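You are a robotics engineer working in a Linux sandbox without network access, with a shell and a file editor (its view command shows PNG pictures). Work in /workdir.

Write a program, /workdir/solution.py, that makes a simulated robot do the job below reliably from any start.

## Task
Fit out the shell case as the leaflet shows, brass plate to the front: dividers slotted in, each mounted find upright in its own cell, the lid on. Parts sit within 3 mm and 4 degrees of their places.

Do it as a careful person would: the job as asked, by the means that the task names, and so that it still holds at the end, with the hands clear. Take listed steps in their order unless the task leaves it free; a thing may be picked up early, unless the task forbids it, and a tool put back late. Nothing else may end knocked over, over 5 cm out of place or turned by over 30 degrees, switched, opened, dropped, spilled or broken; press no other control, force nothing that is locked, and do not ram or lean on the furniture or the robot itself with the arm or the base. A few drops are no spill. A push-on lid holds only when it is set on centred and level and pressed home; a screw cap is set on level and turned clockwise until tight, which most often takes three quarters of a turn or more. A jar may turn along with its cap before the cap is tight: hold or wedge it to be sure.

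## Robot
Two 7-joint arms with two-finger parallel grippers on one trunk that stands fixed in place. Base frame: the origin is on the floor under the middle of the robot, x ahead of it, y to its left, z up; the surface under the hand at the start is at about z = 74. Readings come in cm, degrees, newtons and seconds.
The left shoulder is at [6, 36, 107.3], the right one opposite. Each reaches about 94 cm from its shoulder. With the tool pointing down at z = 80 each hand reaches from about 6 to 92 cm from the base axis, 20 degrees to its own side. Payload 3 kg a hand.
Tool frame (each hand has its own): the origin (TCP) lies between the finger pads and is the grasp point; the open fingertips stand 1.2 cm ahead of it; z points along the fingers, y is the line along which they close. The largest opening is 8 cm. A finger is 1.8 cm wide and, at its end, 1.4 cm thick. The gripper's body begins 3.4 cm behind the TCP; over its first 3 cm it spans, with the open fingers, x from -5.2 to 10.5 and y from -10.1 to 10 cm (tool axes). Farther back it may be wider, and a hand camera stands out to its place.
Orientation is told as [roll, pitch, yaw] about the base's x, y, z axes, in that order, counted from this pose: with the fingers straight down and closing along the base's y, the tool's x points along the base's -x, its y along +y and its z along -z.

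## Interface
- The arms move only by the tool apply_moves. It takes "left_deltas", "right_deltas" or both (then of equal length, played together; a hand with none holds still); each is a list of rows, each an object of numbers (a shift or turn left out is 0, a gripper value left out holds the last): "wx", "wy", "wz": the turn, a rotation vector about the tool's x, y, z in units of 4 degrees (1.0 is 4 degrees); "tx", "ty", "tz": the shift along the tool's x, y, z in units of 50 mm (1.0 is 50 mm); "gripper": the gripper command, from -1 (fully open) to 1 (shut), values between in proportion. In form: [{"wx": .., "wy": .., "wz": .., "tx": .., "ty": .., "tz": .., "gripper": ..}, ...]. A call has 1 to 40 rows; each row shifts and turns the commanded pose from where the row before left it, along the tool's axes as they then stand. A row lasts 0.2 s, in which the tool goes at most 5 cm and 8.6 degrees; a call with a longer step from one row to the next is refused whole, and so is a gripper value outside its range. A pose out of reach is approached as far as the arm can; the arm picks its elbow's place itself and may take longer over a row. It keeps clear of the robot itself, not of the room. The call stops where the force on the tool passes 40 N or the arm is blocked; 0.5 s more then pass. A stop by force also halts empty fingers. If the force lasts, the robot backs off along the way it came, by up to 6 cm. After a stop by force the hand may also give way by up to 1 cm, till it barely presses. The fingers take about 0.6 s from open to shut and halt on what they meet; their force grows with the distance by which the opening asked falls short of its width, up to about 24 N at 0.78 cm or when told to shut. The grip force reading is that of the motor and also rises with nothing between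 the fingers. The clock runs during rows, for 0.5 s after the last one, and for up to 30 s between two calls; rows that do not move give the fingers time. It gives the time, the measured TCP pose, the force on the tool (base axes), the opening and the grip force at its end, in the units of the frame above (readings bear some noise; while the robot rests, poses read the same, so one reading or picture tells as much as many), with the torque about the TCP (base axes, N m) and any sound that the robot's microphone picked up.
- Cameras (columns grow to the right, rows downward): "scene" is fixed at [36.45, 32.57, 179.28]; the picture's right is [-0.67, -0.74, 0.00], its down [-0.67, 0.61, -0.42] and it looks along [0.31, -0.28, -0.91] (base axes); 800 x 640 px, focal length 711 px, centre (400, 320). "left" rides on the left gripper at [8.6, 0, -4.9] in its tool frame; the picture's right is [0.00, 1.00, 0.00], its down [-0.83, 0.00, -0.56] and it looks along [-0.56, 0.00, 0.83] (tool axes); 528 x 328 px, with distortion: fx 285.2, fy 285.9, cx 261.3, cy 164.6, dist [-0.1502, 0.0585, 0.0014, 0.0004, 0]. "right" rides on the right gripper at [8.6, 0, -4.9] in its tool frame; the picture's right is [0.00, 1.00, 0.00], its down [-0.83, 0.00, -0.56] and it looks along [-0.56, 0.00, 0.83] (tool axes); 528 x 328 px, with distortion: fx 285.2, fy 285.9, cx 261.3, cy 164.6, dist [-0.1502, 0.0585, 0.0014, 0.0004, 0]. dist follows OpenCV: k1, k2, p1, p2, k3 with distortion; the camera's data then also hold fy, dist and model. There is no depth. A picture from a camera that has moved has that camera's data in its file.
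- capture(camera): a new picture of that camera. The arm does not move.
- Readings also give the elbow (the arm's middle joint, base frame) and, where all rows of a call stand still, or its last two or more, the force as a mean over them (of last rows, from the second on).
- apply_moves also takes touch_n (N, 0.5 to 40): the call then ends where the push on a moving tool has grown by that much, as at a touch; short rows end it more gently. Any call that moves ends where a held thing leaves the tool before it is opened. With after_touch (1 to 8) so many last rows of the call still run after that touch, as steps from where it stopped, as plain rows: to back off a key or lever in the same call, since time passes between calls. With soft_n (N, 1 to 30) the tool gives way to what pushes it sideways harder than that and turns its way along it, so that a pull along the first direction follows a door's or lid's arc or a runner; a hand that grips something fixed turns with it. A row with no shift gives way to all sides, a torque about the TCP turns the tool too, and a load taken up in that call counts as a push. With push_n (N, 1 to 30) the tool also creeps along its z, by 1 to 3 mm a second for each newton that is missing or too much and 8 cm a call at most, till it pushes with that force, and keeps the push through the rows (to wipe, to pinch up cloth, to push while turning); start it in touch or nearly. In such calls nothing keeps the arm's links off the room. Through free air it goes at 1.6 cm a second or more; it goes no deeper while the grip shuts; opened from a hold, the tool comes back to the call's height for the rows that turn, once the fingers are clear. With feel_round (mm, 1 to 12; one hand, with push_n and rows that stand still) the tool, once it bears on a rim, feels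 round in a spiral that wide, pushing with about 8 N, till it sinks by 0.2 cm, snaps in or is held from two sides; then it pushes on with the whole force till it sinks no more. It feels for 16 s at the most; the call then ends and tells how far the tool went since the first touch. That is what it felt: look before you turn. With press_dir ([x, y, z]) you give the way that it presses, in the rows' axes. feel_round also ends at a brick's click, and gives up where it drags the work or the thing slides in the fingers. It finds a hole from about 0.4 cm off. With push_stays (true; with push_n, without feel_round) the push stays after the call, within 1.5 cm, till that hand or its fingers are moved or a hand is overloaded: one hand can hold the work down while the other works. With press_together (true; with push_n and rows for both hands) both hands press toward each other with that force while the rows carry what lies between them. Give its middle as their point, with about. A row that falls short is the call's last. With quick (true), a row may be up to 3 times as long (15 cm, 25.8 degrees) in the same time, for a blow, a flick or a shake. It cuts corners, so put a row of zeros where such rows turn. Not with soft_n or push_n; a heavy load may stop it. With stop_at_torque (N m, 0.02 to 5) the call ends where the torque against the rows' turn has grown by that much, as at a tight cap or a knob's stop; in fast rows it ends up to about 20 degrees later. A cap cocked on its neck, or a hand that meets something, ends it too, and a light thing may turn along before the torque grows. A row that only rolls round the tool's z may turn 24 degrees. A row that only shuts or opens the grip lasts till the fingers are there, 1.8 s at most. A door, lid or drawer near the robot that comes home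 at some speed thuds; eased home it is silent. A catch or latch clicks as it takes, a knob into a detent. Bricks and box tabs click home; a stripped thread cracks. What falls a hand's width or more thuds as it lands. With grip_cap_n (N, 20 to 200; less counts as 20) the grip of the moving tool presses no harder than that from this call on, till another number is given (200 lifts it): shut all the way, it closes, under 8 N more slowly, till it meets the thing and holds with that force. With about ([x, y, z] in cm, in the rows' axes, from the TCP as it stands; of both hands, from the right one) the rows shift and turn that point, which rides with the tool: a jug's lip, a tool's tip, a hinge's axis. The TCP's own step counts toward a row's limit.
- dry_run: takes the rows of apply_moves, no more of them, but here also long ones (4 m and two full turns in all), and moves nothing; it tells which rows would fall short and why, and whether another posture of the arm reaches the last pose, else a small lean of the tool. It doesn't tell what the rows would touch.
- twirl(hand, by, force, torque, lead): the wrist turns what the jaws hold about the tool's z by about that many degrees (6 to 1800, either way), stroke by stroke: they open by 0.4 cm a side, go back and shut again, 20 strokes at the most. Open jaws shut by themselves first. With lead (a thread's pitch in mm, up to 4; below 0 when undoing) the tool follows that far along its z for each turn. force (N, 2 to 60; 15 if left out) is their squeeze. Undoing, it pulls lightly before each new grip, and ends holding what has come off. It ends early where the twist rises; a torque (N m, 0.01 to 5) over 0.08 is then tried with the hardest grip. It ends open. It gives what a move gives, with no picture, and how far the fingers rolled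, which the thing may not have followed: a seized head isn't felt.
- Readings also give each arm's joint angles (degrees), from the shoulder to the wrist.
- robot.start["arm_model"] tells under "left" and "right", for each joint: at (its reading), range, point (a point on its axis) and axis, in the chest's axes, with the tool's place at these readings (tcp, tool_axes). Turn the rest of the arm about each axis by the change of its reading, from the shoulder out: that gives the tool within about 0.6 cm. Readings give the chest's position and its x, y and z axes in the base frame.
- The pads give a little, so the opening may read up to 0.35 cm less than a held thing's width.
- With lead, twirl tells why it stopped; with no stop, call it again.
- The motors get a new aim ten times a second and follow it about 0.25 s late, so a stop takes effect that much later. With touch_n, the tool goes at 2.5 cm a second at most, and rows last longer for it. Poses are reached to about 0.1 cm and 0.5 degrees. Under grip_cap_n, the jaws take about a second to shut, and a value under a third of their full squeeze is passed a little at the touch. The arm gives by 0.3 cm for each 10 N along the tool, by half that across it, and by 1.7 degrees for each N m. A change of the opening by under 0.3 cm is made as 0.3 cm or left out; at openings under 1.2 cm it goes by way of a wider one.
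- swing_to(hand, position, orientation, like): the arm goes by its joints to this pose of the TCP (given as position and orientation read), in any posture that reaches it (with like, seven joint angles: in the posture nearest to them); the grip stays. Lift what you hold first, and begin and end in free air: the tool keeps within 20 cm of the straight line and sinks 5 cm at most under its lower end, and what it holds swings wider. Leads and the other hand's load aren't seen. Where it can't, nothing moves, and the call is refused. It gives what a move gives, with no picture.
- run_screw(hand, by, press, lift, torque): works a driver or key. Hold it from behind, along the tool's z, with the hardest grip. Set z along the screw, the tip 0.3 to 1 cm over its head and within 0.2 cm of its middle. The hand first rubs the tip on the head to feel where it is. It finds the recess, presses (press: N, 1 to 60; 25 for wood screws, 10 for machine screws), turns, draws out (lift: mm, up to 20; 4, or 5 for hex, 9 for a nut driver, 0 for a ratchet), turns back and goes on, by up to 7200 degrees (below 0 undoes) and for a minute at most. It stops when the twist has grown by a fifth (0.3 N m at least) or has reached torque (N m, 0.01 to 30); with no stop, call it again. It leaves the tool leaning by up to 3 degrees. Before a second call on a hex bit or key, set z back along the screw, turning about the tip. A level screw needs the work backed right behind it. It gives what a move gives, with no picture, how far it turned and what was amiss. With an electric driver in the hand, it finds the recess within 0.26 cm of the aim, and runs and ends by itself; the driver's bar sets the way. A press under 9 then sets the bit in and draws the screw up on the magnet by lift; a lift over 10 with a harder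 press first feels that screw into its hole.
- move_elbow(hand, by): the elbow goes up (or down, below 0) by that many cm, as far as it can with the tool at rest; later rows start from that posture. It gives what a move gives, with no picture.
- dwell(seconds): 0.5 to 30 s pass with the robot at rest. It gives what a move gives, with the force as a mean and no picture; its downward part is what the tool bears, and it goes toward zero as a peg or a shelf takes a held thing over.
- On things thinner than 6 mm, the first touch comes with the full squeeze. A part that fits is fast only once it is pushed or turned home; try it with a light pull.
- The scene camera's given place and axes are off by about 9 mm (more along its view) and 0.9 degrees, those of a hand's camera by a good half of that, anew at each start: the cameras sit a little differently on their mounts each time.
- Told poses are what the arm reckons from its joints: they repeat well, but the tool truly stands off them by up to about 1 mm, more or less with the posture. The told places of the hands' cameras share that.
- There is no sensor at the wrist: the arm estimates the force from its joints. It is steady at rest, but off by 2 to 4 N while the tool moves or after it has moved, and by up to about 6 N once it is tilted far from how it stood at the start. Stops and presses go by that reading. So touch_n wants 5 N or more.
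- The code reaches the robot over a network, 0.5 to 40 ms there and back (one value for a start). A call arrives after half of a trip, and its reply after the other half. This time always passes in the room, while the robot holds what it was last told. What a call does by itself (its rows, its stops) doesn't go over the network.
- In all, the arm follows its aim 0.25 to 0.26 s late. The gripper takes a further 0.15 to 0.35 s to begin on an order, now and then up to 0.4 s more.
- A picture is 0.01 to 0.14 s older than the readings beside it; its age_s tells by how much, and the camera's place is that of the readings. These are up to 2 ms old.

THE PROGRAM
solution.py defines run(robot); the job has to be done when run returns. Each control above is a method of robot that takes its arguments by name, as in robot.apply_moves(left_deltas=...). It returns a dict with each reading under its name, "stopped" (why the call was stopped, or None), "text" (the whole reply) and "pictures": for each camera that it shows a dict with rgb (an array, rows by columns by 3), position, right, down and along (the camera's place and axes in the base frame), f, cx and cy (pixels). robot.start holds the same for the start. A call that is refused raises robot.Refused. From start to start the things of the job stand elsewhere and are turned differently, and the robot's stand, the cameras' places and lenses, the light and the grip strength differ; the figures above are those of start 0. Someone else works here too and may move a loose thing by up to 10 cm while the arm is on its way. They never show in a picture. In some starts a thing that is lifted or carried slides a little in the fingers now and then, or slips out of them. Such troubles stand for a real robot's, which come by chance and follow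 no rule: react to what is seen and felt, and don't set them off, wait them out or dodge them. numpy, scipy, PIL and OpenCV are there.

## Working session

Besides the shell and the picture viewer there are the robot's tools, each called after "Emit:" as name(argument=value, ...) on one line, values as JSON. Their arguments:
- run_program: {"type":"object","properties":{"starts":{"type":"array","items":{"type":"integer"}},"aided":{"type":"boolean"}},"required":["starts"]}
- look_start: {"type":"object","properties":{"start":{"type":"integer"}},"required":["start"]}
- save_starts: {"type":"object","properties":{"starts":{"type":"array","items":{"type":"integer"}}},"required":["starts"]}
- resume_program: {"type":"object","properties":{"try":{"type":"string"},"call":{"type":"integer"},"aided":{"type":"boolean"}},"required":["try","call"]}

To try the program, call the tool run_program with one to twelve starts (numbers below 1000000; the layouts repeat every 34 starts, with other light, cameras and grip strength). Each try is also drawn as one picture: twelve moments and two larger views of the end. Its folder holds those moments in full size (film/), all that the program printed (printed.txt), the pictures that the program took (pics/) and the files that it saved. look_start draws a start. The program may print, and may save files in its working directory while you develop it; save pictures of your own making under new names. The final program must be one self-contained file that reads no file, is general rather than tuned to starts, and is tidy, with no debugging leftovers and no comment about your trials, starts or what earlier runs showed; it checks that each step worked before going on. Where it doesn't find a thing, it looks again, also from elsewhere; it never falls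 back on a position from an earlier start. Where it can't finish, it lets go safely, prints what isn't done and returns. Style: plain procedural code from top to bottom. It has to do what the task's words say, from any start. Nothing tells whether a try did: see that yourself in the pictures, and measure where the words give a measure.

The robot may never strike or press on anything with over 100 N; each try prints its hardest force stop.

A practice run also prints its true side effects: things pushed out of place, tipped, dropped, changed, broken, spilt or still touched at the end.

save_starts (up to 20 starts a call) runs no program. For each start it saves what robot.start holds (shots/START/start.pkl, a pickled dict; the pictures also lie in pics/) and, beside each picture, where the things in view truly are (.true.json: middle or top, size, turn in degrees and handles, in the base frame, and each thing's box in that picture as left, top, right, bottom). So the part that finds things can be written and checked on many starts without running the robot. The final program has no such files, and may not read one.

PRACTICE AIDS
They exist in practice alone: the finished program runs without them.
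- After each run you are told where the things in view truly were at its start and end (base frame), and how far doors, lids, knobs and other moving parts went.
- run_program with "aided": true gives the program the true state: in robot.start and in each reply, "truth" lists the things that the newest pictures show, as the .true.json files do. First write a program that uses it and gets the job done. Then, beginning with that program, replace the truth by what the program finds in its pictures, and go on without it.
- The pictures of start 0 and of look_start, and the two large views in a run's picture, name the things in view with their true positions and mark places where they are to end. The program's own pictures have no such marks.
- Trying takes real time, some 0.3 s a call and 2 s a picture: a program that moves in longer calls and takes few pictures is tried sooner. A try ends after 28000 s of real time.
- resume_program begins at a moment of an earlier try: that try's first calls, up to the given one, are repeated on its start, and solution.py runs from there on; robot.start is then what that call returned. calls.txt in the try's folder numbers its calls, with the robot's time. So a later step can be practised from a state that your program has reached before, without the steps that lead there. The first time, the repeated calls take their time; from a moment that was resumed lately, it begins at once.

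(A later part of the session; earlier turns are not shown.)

```bash
cd /workdir && wc -l src/*.py && cat mk.sh && cat src/a_head.py src/b_geom.py src/c_motion.py
```

```text
   104 src/a_head.py
    85 src/b_geom.py
   131 src/c_motion.py
   178 src/d_vision.py
    84 src/dbg.py
   202 src/e_parts.py
   208 src/f_survey.py
   281 src/g_looks.py
   319 src/h_dividers.py
   359 src/i_finds.py
    99 src/j_lid.py
    91 src/k_main.py
  2141 total
#!/bin/bash
# usage: mk.sh experiment.py
cd /workdir; cat src/[a-z]_*.py src/dbg.py "$@" > solution.py; python3 -m py_compile solution.py
"""Fits out the shell case: long dividers, short dividers, nine mounted finds, lid.

Lengths are in cm and angles in degrees. A pose is a 4 x 4 matrix in the base frame. A part's
origin is the middle of its underside; the case's x axis points away from its brass plate.
"""
from itertools import product

import cv2
import numpy as np
from scipy import ndimage
from scipy.optimize import linprog
from scipy.spatial.transform import Rotation

# The robot.
SHOULDER = {"left": np.array([6.0, 36.0, 107.3]), "right": np.array([6.0, -36.0, 107.3])}
SIDE = {"left": 1, "right": -1}
OTHER = {"left": "right", "right": "left"}
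ARM_LENGTH = 71.9
WRIST_BACK, WRIST_ASIDE = 20.7, 8.8
WRIST_MIDDLE, WRIST_SWING = 45.0, 147.0
FINGERTIP, FINGER_HALF, FINGER_THICK = 1.2, 0.88, 1.57
MAX_GAP = 8.0
CAMERA_PLACE = np.array([8.6, 0.0, -4.9])
CAMERA_AXIS = np.array([-0.562, 0.0, 0.827])
TOOL_DOWN = np.diag([-1.0, 1.0, -1.0])
UP = np.array([0.0, 0.0, 1.0])
TOUCH, JAM = 6.0, 12.0

# The parts.
TABLE = 74.0
CLEAR = TABLE + 10
BOARD_HALF, BOARD_THICK = (17.0, 13.0), 0.8
HOLDERS_AHEAD, HOLDERS_ASIDE, HOLDER_HALF = (9.8, 14.6), 6.5, (0.9, 1.55, 0.7)
CASE_HALF, CASE_INSIDE, CASE_HEIGHT, CASE_FLOOR = (10.3, 11.5), (9.1, 10.3), 4.6, 1.2
CASE_DEPTH = CASE_HEIGHT - CASE_FLOOR
CELL_PITCH, CELL_HALF = (6.2, 7.0), (2.9, 3.3)
LABEL_AHEAD, LABEL_HALF = 2.3, (0.44, 2.9)
DIVIDER_LENGTH = {"long": 21.3, "short": 18.9}
DIVIDER_THICK, DIVIDER_HEIGHT = 0.4, 2.6
NOTCHES = {"long": (3.5, 2.0), "short": (3.1, 0.6)}
MOUNT_RADIUS, MOUNT_HEIGHT, SHELL_TOP = 1.9, 1.2, 2.4
LID_LIP, LID_TOP, LID_FRAME, KNOB_TOP = 0.6, 1.4, 1.9, 3.4
FELT = np.array([170.0, 157.0, 122.0])

# The leaflet's plan: where the dividers stand, and the finds from the far left to the near right.
SLOTS = [("long", (3.1, 0.0), 0.0), ("long", (-3.1, 0.0), 0.0), ("short", (0.0, 3.5), 90.0), ("short", (0.0, -3.5), 90.0)]
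FINDS = ["pink scallop", "green sea glass", "white sand dollar",
         "brown cockle", "orange starfish", "purple scallop",
         "blue sea glass", "beige whelk", "yellow cockle"]

# Per find: the shell's red, green and blue share and brightness; the dark share near it and farther out.
FIND_LOOKS = {"pink scallop": (0.447, 0.288, 0.265, 1.14, 0.07, 0),
              "green sea glass": (0.257, 0.444, 0.299, 0.77, 0.50, 0),
              "white sand dollar": (0.347, 0.341, 0.313, 1.30, 0.13, 0),
              "brown cockle": (0.463, 0.323, 0.214, 0.70, 0.29, 0),
              "orange starfish": (0.499, 0.330, 0.171, 1.25, 0.25, 0),
              "purple scallop": (0.357, 0.268, 0.374, 0.72, 0.11, 0),
              "blue sea glass": (0.208, 0.331, 0.461, 0.90, 0.55, 0),
              "beige whelk": (0.399, 0.338, 0.261, 1.03, 0.58, 0),
              "yellow cockle": (0.452, 0.387, 0.161, 1.07, 0.25, 0)}
LOOKS_SPREAD, LOOKS_MOST = (0.018, 0.01, 0.018, 0.18, 0.12, 0.12), (99, 99, 99, 6, 5, 5)

# The shells, turned as in the leaflet: their rims (half or a fifth of a regular one), where ribs meet.
SHELL_RIM = {
    "green sea glass": ((0.06, -1.63), (0.9, -1.0), (1.25, -0.31), (1.12, 0.08), (-0.02, 1.31), (-0.45, 1.5),
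                        (-0.89, 1.06), (-0.99, 0.4), (-0.75, -0.75), (-0.49, -1.43), (-0.26, -1.66)),
    "blue sea glass": ((0.25, -1.4), (0.72, -0.96), (1.09, 0.06), (1.11, 0.47), (0.68, 1.24), (-0.03, 1.66),
                       (-0.82, 0.99), (-1.05, 0.3), (-0.67, -0.56), (0.0, -1.29)),
    "beige whelk": ((0, -1.78), (0.65, -1.22), (0.72, -0.72), (0.1, 1.3), (-0.1, 1.3), (-0.72, -0.72), (-0.65, -1.22)),
    "cockle": ((1.44, 0), (1.33, 0.93), (0.84, 1.48), (0.34, 1.65), (0.11, 1.61), (-0.21, 1.63), (-0.43, 1.49),
               (-0.7, 1.44), (-0.84, 1.24), (-1.12, 1.08), (-1.2, 0.81), (-1.41, 0.57), (-1.39, 0.3), (-1.49, 0)),
    "scallop": ((1.7, 0), (1.68, 0.65), (1.25, 0.8), (0.9, 1.57), (0.5, 1.93), (0, 2.05), (-0.69, 1.88),
                (-1.41, 1.18), (-1.62, 0.5), (-1.66, 0)),
    "orange starfish": ((1.75, -0.2), (1.75, 0.2), (0.93, 0.68)),
    "white sand dollar": ((1.67, 0), (1.59, 0.52), (1.35, 0.98), (0.98, 1.35))}
RIM_HEIGHT = 1.4
HINGE = {"scallop": 1.55, "cockle": 1.5}
FIVEFOLD = ("orange starfish", "white sand dollar")
PALE = ("beige whelk", "white sand dollar")
PETAL_ANGLE = 54.0

# How the work is done: the case's place, the TCP's height on a part, the fingertips' in a cell.
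CASE_WORKS_AT, MOST_PULL, MAY_STAY = 65.0, 9.0, 4.0
SLIDE_STEP = 0.4
DIVIDER_GRIPS, ENDS_AHEAD, DIVIDER_GAP, DIVIDER_CARRY = (2.2, 2.8), (7.6, 4.0), 1.8, TABLE + 8.6
LYING_GAP, HANDOVER = 3.6, (52.0, 0.0, 97.0)
KNOB_GRIP, LID_CARRY = 2.8, TABLE + 10
FIND_GRIP, FIND_GAP, FIND_CARRY = 2.0, 4.8, TABLE + 7.2
CELL_YAWS, SCALLOP_TWIST = (38, -38, 142, -142), 1.7
TIPS_IN_MIDDLE, TIPS_AT_WALL = 0.9, 1.6
FIND_OFF, FIND_OFF_LATER, BESIDE_WHELK = (0.18, 2.6), (0.06, 0.6), 1.77

# What the program knows at the moment; run() fills it.
world = {}


class Trouble(Exception):
    """A step cannot be finished."""


class Slipped(Exception):
    """The carried part has left the fingers; tells the tool's pose at that moment."""


# ---------------------------------------------------------------- geometry

def turned(vector):
    return Rotation.from_rotvec(vector, degrees=True).as_matrix()


def turn_vector(matrix):
    return Rotation.from_matrix(matrix[:3, :3]).as_rotvec(degrees=True)


def pose_of(position=(0, 0, 0), turn=np.eye(3)):
    pose = np.eye(4)
    pose[:3, :3], pose[:3, 3] = turn, position
    return pose


def flat_pose(position, yaw=0.0):
    return pose_of(position, turned(UP * yaw))


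def shifted(pose, shift):
    return pose_of(shift) @ pose


def at_height(pose, z):
    return shifted(pose, UP * (z - pose[2, 3]))


def nudged(pose, change):
    """The pose turned by change[:3] and shifted by change[3:] in its own axes."""
    return pose @ pose_of(change[3:], turned(change[:3]))


def inverse(pose):
    return np.linalg.inv(pose)


def carried(pose, points):
    return np.asarray(points, float) @ pose[:3, :3].T + pose[:3, 3]


def unit(vectors):
    return vectors / np.maximum(np.linalg.norm(vectors, axis=-1, keepdims=True), 1e-9)


def wrapped(angle, period=360.0):
    return (angle + period / 2) % period - period / 2


def heading(vector):
    return np.degrees(np.arctan2(vector[1], vector[0]))


def tilt_and_yaw(turn):
    """Splits a turn into a yaw followed by a tilt about a level axis."""
    axis = turn[:3, 2]
    tilt = unit(np.cross(UP, axis)) * np.degrees(np.arccos(np.clip(axis[2], -1, 1)))
    return tilt, heading(turned(-tilt) @ turn[:3, 0])


def tilt_of(pose):
    return np.degrees(np.arccos(np.clip(pose[2, 2], -1, 1)))


def yaw_of(pose):
    return tilt_and_yaw(pose)[1]


def apart(first, second):
    """Distance and angle between two poses."""
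    step = inverse(first) @ second
    return np.linalg.norm(step[:3, 3]), np.linalg.norm(turn_vector(step))


def beyond_edge(pose, half, points):
    """How far points lie outside a rectangle, as seen from above; negative inside."""
    over = np.abs(carried(inverse(pose), points)[..., :2]) - half
    return np.linalg.norm(np.maximum(over, 0), axis=-1) + np.minimum(over.max(-1), 0)


def tool_pose(position, yaw=0.0, lean=0.0):
    """Fingers down; a positive lean about their closing line lifts the camera's side."""
    return pose_of(position, turned(UP * yaw) @ turned([0, lean, 0]) @ TOOL_DOWN)


# ---------------------------------------------------------------- moving the arms

def reading(hand, name):
    return world["reply"][f"{hand}_{name}"]


def tool_now(hand):
    turn = Rotation.from_euler("xyz", reading(hand, "orientation"), degrees=True).as_matrix()
    return world["skew"][hand] @ pose_of(reading(hand, "position"), turn @ TOOL_DOWN)


def bearing(hand, position):
    return heading(np.asarray(position) - SHOULDER[hand])


def tool_angles(hand, pose):
    """Tilt and yaw of the tool, the yaw counted the way that the wrist can turn."""
    tilt, yaw = tilt_and_yaw(pose[:3, :3] @ TOOL_DOWN)
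    middle = bearing(hand, pose[:3, 3]) - SIDE[hand] * WRIST_MIDDLE
    return tilt, middle + wrapped(yaw - middle)


def spare_reach(hand, pose):
    """How much arm is left at this pose; negative where the arm or the wrist falls short."""
    middle = bearing(hand, pose[:3, 3]) - SIDE[hand] * WRIST_MIDDLE
    if abs(tool_angles(hand, pose)[1] - middle) > WRIST_SWING:
        return -99.0
    axis = pose[:3, 2]
    flange = pose[:3, 3] - WRIST_BACK * axis - SHOULDER[hand]
    along = flange @ axis
    across = np.linalg.norm(flange - along * axis) - WRIST_ASIDE
    return ARM_LENGTH - np.hypot(along, across)


def way_between(hand, start, end, step, turn):
    """Evenly spaced poses from start (left out) to end."""
    (tilt0, yaw0), (tilt1, yaw1) = tool_angles(hand, start), tool_angles(hand, end)
    shift = end[:3, 3] - start[:3, 3]
    angle = np.hypot(np.linalg.norm(tilt1 - tilt0), yaw1 - yaw0)
    count = int(np.ceil(max(np.linalg.norm(shift) / step, angle / turn, 1)))
    return [pose_of(start[:3, 3] + part * shift,
                    turned(tilt0 + part * (tilt1 - tilt0))
                    @ turned(UP * (yaw0 + part * (yaw1 - yaw0))) @ TOOL_DOWN)
            for part in np.arange(1, count + 1) / count]


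def send(hand, rows, **options):
    world["reply"] = world["robot"].apply_moves(**{f"{hand}_deltas": rows}, **options)
    return world["reply"]["stopped"]


def move(hand, *goals, step=4.0, turn=7.0, rest=1, **options):
    """Takes the tool through the goals in straight lines; tells whether it got to the last."""
    way = [world["aim"][hand]]
    for goal in goals:
        way += way_between(hand, way[-1], goal, step, turn)
    way += [way[-1]] * rest
    for first in range(0, len(way) - 1, 40):
        part = way[first:first + 41]
        steps = [inverse(a) @ b for a, b in zip(part, part[1:])]
        rows = [dict(zip(("wx", "wy", "wz", "tx", "ty", "tz"),
                         np.r_[turn_vector(s) / 4, s[:3, 3] / 5].round(6).tolist())) for s in steps]
        stopped = send(hand, rows, **options)
        distance, angle = apart(part[-1], tool_now(hand))
        short = bool(stopped) or distance > 1.0 or angle > 3
        world["aim"][hand] = tool_now(hand) if short else part[-1]
        if world["holding"] == hand and reading(hand, "finger_gap") < 0.15:
            world["holding"] = None
            dbg_slip(hand)
            raise Slipped(tool_now(hand))
        if short:
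            return False
    return True


def settle(hand, goal, within=0.05, tries=4):
    """Corrects what the joints leave over at a goal."""
    for _ in range(tries):
        now = tool_now(hand)
        distance, angle = apart(now, goal)
        if distance < within and angle < 6 * within:
            return
        error = inverse(now) @ goal
        move(hand, nudged(world["aim"][hand], 0.6 * np.r_[turn_vector(error), error[:3, 3]]))


def set_gap(hand, gap, **options):
    send(hand, [{"gripper": float(1 - 2 * gap / MAX_GAP)}] * 3, **options)
    if gap == 0 or world["holding"] == hand:
        world["holding"] = hand if gap == 0 else None
    return reading(hand, "finger_gap")


def creep(hand, goal, step=0.3, turn=0.5):
    """Goes on in short steps, each making up for the last one's error; False at a touch."""
    planned = tool_now(hand)
    for target in way_between(hand, planned, goal, step, turn):
        error = inverse(tool_now(hand)) @ planned
        if error[2, 3] > 0.25:
            return False
        aim = nudged(world["aim"][hand] @ inverse(planned) @ target, 0.8 * np.r_[turn_vector(error), error[:3, 3]])
        if not move(hand, aim, touch_n=TOUCH):
            return False
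        planned = target
    return True


def rise(hand, height, step=1.0):
    """Straight up to a height, if the hand is below it."""
    aim = world["aim"][hand]
    return aim[2, 3] >= height or move(hand, at_height(aim, height), step=step)


def park(hand):
    place = tool_pose((42, SIDE[hand] * 40, 100))
    if apart(world["aim"][hand], place)[0] > 1:
        rise(hand, CLEAR + 4, step=3)
        move(hand, place)


def travel(hand, goal, height=CLEAR, step=4.0):
    """Up, over and down to a goal, with the other hand out of the way."""
    park(OTHER[hand])
    start = world["aim"][hand]
    way = [at_height(pose, height) for pose in (start, goal) if pose[2, 3] < height - 0.01]
    return move(hand, *way, goal, step=step, rest=3)


def nearer_hand(point):
    return "left" if point[1] > 0 else "right"
```

```bash
cd /workdir && cat src/h_dividers.py
```

```text
# ---------------------------------------------------------------- the dividers

def half_turned(pose, turn):
    return pose @ flat_pose((0, 0, 0), turn)


def divider_hold(kind, ahead, height):
    """The tool on a divider's faces, its camera toward the -y end, which lies that far ahead."""
    return tool_pose((0, ahead - DIVIDER_LENGTH[kind] / 2, height), 90)


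def turn_into_slot(hand, slot, hold):
    """The half turn with which a hand best brings a divider to its slot; None if it gets there with neither."""
    turn = max((0, 180), key=lambda turn: spare_reach(hand, half_turned(slot_pose(slot), turn) @ hold))
    return turn if spare_reach(hand, half_turned(slot_pose(slot), turn) @ hold) > 0.6 else None


def ways_into_slot(slot, pose, aheads=ENDS_AHEAD[:1], gap=DIVIDER_GAP):
    """Hands, grips and turns that take an upright divider from a pose to a slot, the best first."""
    kind = slot[0]
    ways = []
    for hand, flip, ahead, height, turn in product(SIDE, (0, 180), aheads, DIVIDER_GRIPS, (0, 180)):
        hold = divider_hold(kind, ahead, height)
        pick, place = half_turned(pose, flip) @ hold, half_turned(slot_pose(slot), turn) @ hold
        spare = min(spare_reach(hand, pick), spare_reach(hand, place))
        if spare > 0.6:
            swing = abs(tool_angles(hand, pick)[1] - tool_angles(hand, place)[1])
            merit = min(room_round(pick, gap, kind), 0.3) - height / 10 + ahead / 50 - swing / 5000 + min(spare, 2) / 50
            ways.append((merit, hand, half_turned(pose, flip), hold, turn))
    return sorted(ways, key=lambda way: -way[0])


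def draw_board_near(kind):
    """Pulls a board nearer till a hand reaches its far divider from straight above."""
    hand = world["stock"][kind]
    slot = next(slot for slot in reversed(SLOTS) if slot[0] == kind)
    for _ in range(3):
        for distance in np.arange(0, MOST_PULL, 0.5):
            if ways_into_slot(slot, nudged(world["boards"][hand], (0, 0, 0, HOLDERS_AHEAD[1] + 0.2 - distance, 0, BOARD_THICK))):
                break
        if distance == 0:
            return
        slide_board(hand, -distance - 0.6)


def locate_divider(kind):
    hand = world["stock"][kind]
    holders = carried(world["boards"][hand], (HOLDERS_AHEAD[0], 0, 2))

    def nearest(view):
        note_finds(view)
        world["lid"] = lid_in(view, world["lid"])
        return next(iter(spot_dividers(view, kind)), None)

    return seek(f"a {kind} divider", hand, holders + (-2, 0, 0), nearest, 30)


def take_divider(hand, kind, pose, hold):
    """Grips a divider and lifts it from its holders; tells whether it is in the hand."""
    set_gap(hand, DIVIDER_GAP)
    travel(hand, pose @ pose_of((0, -2, 4.5)) @ hold)
    view = look(hand)
    seen = fit_outline([view], pose, divider_outline(kind), (0, 0, 0.5, 0.3, 0.3, 0), (12, 6))[0]
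    seen, share, _ = fit_outline([view], seen, end_outline(kind, ANY_CHANGE), (0, 0, 0.5, 0.3, 0.3, 0), (4, 2))
    print("   hover", view["n"], ps(inverse(pose) @ seen), round(share, 2), _)
    if share < 0.5 or apart(seen, pose)[0] > 0.7:
        return False
    if move(hand, seen @ pose_of(UP * 2.5) @ hold, seen @ hold, step=0.5, touch_n=TOUCH):
        settle(hand, seen @ hold)
        gap = set_gap(hand, 0); st(hand, "gripped")
        if 0.2 < gap < 0.6:
            rise(hand, seen[2, 3] + hold[2, 3] + 1.5, step=0.3)
            rise(hand, DIVIDER_CARRY)
            return True
        set_gap(hand, DIVIDER_GAP)
    rise(hand, CLEAR)
    return False


def hover_over_case(hand, goal, height, screens):
    """Carries a part to the pose that goal() gives, and looks whether the case still stands there."""
    for _ in range(3):
        travel(hand, at_height(goal(), height), height, step=3)
        view = look(hand)
        view["screens"] = screens(view["tool"])
        if check_case(view):
            return
        see_case(hand)
    raise Trouble("the case cannot be made out")


def gauge_divider(hand, slot, turn, hold):
    """Stands the held divider on top of a wall, which levels it; gives the tool's pose on it."""
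    kind, place, yaw = slot

    def on_wall():
        tops = [world["case"] @ flat_pose((*side * np.sign(place) * np.add(CASE_HALF, CASE_INSIDE) / 2, CASE_HEIGHT), yaw + turn)
                for side in (-1, 1)]
        return max(tops, key=lambda top: spare_reach(hand, top @ hold)) @ hold

    hover_over_case(hand, on_wall, DIVIDER_CARRY, lambda tool: [divider_box(kind, tool @ inverse(hold))])
    if move(hand, shifted(on_wall(), 0.3 * UP), step=0.3, touch_n=TOUCH):
        move(hand, shifted(on_wall(), -0.8 * UP), step=0.1, touch_n=TOUCH)
    view = look(hand)
    rests = view["tool"] @ inverse(hold); print("   on wall", ps(inverse(on_wall() @ inverse(hold)) @ rests), world["reply"]["stopped"] is not None)
    rests = flat_pose((*rests[:2, 3], TABLE + CASE_HEIGHT), yaw_of(rests))
    held, share, _ = fit_outline([view], rests, end_outline(kind, MORE_TEAL), (0, 0, 0.5, 0.15, 0.5, 0), (30, 10, 3, 2))
    print("   held", view["n"], ps(inverse(rests) @ held), round(share, 2), _)
    rise(hand, view["tool"][2, 3] + 0.8, step=0.4)
    return inverse(held) @ view["tool"]


def lower_divider(hand, slot, turn, hold):
    """Lets one end into its slot, then the other, and slides the divider down; tells whether it is home."""
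    def stage(height, back=0.0, slant=0.0):
        """The tool with the divider raised, drawn back from the wall at its -y end, and its other end lifted."""
        end = pose_of((0, -DIVIDER_LENGTH[slot[0]] / 2, 0))
        return half_turned(slot_pose(slot), turn) @ end @ pose_of((0, back, height), turned((slant, 0, 0))) @ inverse(end) @ hold

    above, inside = CASE_DEPTH + 0.5, CASE_DEPTH - 0.55
    hover_over_case(hand, lambda: stage(above, 0.15, 3), stage(above, 0.15, 3)[2, 3],
                    lambda tool: [divider_box(slot[0], tool @ inverse(hold))])
    settle(hand, stage(above, 0.15, 3), 0.035)
    for goal in (stage(inside, 0.15, 3), stage(inside, -0.04, 3), stage(inside, -0.04)):
        ok = creep(hand, goal)
        if ok: settle(hand, goal, 0.035, 2)
        print("   step", ps(hold @ inverse(stage(0)) @ tool_now(hand) @ inverse(hold)), reading(hand, "wrist_force"), ok)
        if not ok:
            return False
    creep(hand, stage(-0.2))
    print("   step", ps(hold @ inverse(stage(0)) @ tool_now(hand) @ inverse(hold)), reading(hand, "wrist_force"))
    return (tool_now(hand) - stage(0))[2, 3] < 0.25


def seat_divider(slot, hand, turn, hold):
    """Puts the held divider into its slots and lets it go."""
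    for _ in range(5):
        hold = gauge_divider(hand, slot, turn, hold)
        if lower_divider(hand, slot, turn, hold):
            set_gap(hand, DIVIDER_GAP)
            rise(hand, CLEAR, step=0.5)
            return
        look(hand); pt(slot[0])
        rise(hand, DIVIDER_CARRY + 1.5, step=0.3)
    raise Trouble(f"a {slot[0]} divider does not go into its slots")


def locate_loose_divider(slot, point):
    """The pose of a divider that has left the fingers near a point, be it in its slot or not."""
    near = [np.array([*point[:2], TABLE + 2]) + offset for offset in ((0, 0, 0), (-5, 8, 0), (5, -8, 0))]
    for target in near + table_places(point):
        hand = nearer_hand(target)
        views = [look_from_afar(hand, target, 30, bearing(hand, target) / 3 + yaw, lean) for yaw, lean in ((-40, -4), (0, 28), (40, -4))]
        note_finds(views[1])
        world["lid"] = lid_in(views[1], world["lid"])
        world["case"] = case_in(views[1], world["case"])
        pose = spot_loose_divider(views, slot, target)
        print("FALLEN", views[0]["n"], None if pose is None else ps(pose @ pose_of(UP * 1.3))); pt(slot[0])
        if pose is not None:
            return pose
    raise Trouble(f"a {slot[0]} divider is nowhere to be seen")


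def grip_fallen(hand, tool, gap, width):
    """Comes down along the tool's axis, grips something that wide and lifts it; tells whether it did."""
    set_gap(hand, gap)
    above = tool @ pose_of(-3.5 * UP)
    travel(hand, above, CLEAR + 2)
    settle(hand, above)
    creep(hand, tool, step=0.35)
    st(hand, "at fallen %.2f" % apart(tool_now(hand), tool)[0])
    if apart(tool_now(hand), tool)[0] < 0.5 and abs(set_gap(hand, 0) - width) < 0.3:
        st(hand, "gripped")
        rise(hand, tool[2, 3] + 3, step=0.4)
        rise(hand, CLEAR + 2)
        return True
    st(hand, "missed")
    set_gap(hand, gap)
    move(hand, above, step=0.5)
    return False


def ways_to_hand_over(slot, pose):
    """For a lying divider: a hand that takes it by its edges, and how the other hand then gets it by its faces."""
    kind = slot[0]
    ways = []
    for giver, flip, from_end, camera in product(SIDE, (0, 180), (0.7, 1.3, 2.2, 3.5, 4.5, 5.7), (1, -1)):
        lying = half_turned(pose, flip)
        down, ahead = np.array([-np.sign(lying[2, 0]), 0, 0]), np.array([0, camera, 0])
        grip = pose_of((0, DIVIDER_LENGTH[kind] / 2 - from_end, DIVIDER_HEIGHT / 2) + down * (DIVIDER_THICK / 2 + 0.15 - FINGERTIP),
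                       np.array([ahead, np.cross(down, ahead), down]).T)
        hold = divider_hold(kind, next(each for each in ENDS_AHEAD if DIVIDER_LENGTH[kind] - from_end - each > 9), DIVIDER_GRIPS[0])
        meeting = min((pose_of(HANDOVER, turned((45 * SIDE[giver], 0, 0)) @ turned(UP * yaw)) for yaw in (90, -90)),
                      key=lambda each: (each @ grip)[2, 2])
        turn = turn_into_slot(OTHER[giver], slot, hold)
        if turn is not None and spare_reach(giver, lying @ grip) > 0.4:
            room = room_round(shifted(lying @ grip, 0.45 * UP), LYING_GAP)
            if room > 0.03:
                ways.append((min(room, 0.25) + 0.03 * camera - abs(from_end - 2) / 50, giver, lying, grip, meeting, hold, turn))
    return sorted(ways, key=lambda way: -way[0])


def hand_over(giver, grip, meeting, hold):
    """The other hand takes the divider over in the air; tells whether it has it."""
    taker = OTHER[giver]
    gives, takes = meeting @ grip, meeting @ hold
    rise(giver, HANDOVER[2] - 4, step=3)
    move(giver, gives, step=3, turn=5, rest=3)
    settle(giver, gives)
    set_gap(taker, 3.0)
    move(taker, takes @ pose_of(-9 * UP), takes @ pose_of(-3 * UP), step=3, rest=3)
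    settle(taker, takes @ pose_of(-3 * UP))
    st(giver, "giver %.2f %.2f" % apart(tool_now(giver), gives)); look(taker)
    taken = creep(taker, takes, step=0.5) and 0.2 < set_gap(taker, 0) < 0.6
    st(taker, "taker %.2f %.2f" % apart(tool_now(taker), takes))
    leaver, world["holding"] = (giver, taker) if taken else (taker, giver)
    set_gap(leaver, 4.5)
    move(leaver, world["aim"][leaver] @ pose_of(-8 * UP), step=1.5)
    park(leaver)
    return taken


def squared_up(pose):
    """The upright or lying pose by which a loose divider is gripped, and by how much it leans off that."""
    roll = np.degrees(np.arctan2(pose[2, 0], pose[2, 2]))
    lean = roll if abs(roll) < 40 else roll - 90 * np.sign(roll)
    rest = lean if abs(lean) < 13 else lean - 12 * np.sign(lean)
    middle = pose_of(UP * DIVIDER_HEIGHT / 2)
    return nudged(pose @ middle, (0, rest, 0, 0, 0, 0)) @ inverse(middle), abs(rest)


def ways_for_loose(slot, pose):
    """The ways to take a loose divider for which the fingers have room."""
    level, lean = squared_up(pose)
    if tilt_of(level) > 45:
        return ways_to_hand_over(slot, level)
    gap = DIVIDER_GAP + np.radians(lean) * DIVIDER_HEIGHT
    return [(*way, gap) for way in ways_into_slot(slot, level, ENDS_AHEAD, gap) if room_round(way[2] @ way[3], gap) > 0]


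def take_loose_divider(kind, way):
    """Picks up a divider however it rests; gives the hand, its turn and its hold, or None if that failed."""
    if tilt_of(way[2]) <= 45:
        _, hand, pose, hold, turn, gap = way
        return (hand, turn, hold) if grip_fallen(hand, pose @ hold, gap, DIVIDER_THICK) else None
    _, giver, pose, grip, meeting, hold, turn = way
    if not grip_fallen(giver, pose @ grip, LYING_GAP, DIVIDER_HEIGHT):
        return None
    if not any(hand_over(giver, grip, meeting, hold) for _ in range(2)):
        raise Trouble(f"a {kind} divider cannot be handed over")
    return OTHER[giver], turn, hold


def shift_divider(kind, pose, attempt):
    """Slides a divider that the fingers cannot take: nearer if it is out of reach, or else along its length."""
    middle = pose @ pose_of(UP * DIVIDER_HEIGHT / 2)
    level = flat_pose(middle[:3, 3] - 0.1 * UP, wrapped(heading(middle[:3, 1]) - 90, 180))
    hand, end = nearer_hand(level[:3, 3]), DIVIDER_LENGTH[kind] / 2
    before = world["boards"][hand]

    def room(side):
        return min(room_round(level @ tool_pose((0, y, FINGERTIP + 0.4)), 0) for y in (-side * (end + 2.3), side * (end + 2.5)))

    if spare_reach(hand, level @ tool_pose((0, 0, FINGERTIP))) < 0.5:
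        shove(hand, level @ pose_of((DIVIDER_HEIGHT / 2, 0, 0)), (-3, 0, 0))
    else:
        side = max((-SIDE[hand], SIDE[hand])[::(-1) ** (attempt // 3)], key=lambda side: min(room(side), 0.1))
        shove(hand, level @ pose_of((0, -side * end, 0)), (0, 4.5 * side, 0), 0.1)
    survey(hand)
    world["drawn"][hand] += (before - world["boards"][hand])[0, 3]


def take_stock_divider(slot, attempt):
    """Takes a divider from its holders; gives the hand, its turn and its hold, or None if that failed."""
    ways = ways_into_slot(slot, locate_divider(slot[0]))
    if not ways:
        raise Trouble(f"a {slot[0]} divider is out of reach")
    merit, hand, pose, hold, turn = ways[attempt // 2 % len(ways)]
    print("divider", slot, hand, "merit %.2f" % merit, ps(pose), hold[2, 3], turn)
    return (hand, turn, hold) if take_divider(hand, slot[0], pose, hold) else None


def sits_in_slot(slot, pose):
    ends = [(0, side * DIVIDER_LENGTH[slot[0]] / 2, DIVIDER_HEIGHT / 2) for side in (-1, 1)]
    seen = carried(inverse(slot_pose(slot)) @ pose, ends)
    return np.all(np.abs(seen[seen[:, 1].argsort()] - ends) < (0.4, 1.0, 0.5)) and tilt_of(pose) < 30


def slot_divider(slot):
    """Fits a divider into a slot; one that was dropped goes first, if the fingers can get at it."""
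    kind, loose = slot[0], world["loose"][slot[0]]
    for attempt in range(14):
        pose, ways = None, []
        if loose:
            pose = locate_loose_divider(slot, loose.pop())
            if sits_in_slot(slot, pose):
                world["slotted"].append(slot); print("RESULT divider", ps(inverse(slot_pose(slot)) @ pose))
                return
            loose.append(pose[:3, 3])
            ways = ways_for_loose(slot, pose); print("   ways", [float(round(way[0], 2)) for way in ways[:6]], "tilt %.0f" % tilt_of(pose))
        if not ways and world["taken"][kind] == len(HOLDERS_AHEAD):
            shift_divider(kind, pose, attempt)
            continue
        try:
            held = take_loose_divider(kind, ways[attempt // 3 % len(ways)]) if ways else take_stock_divider(slot, attempt)
            if held is None:
                continue
            seat_divider(slot, *held)
            left_at = slot_pose(slot)
        except Slipped as slip:
            left_at = slip.args[0] @ pose_of((-2, 0, 0))
        if ways:
            loose.pop()
        else:
            world["taken"][kind] += 1
        loose.append(left_at[:3, 3])
    raise Trouble(f"a {kind} divider does not go into its slots")
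```

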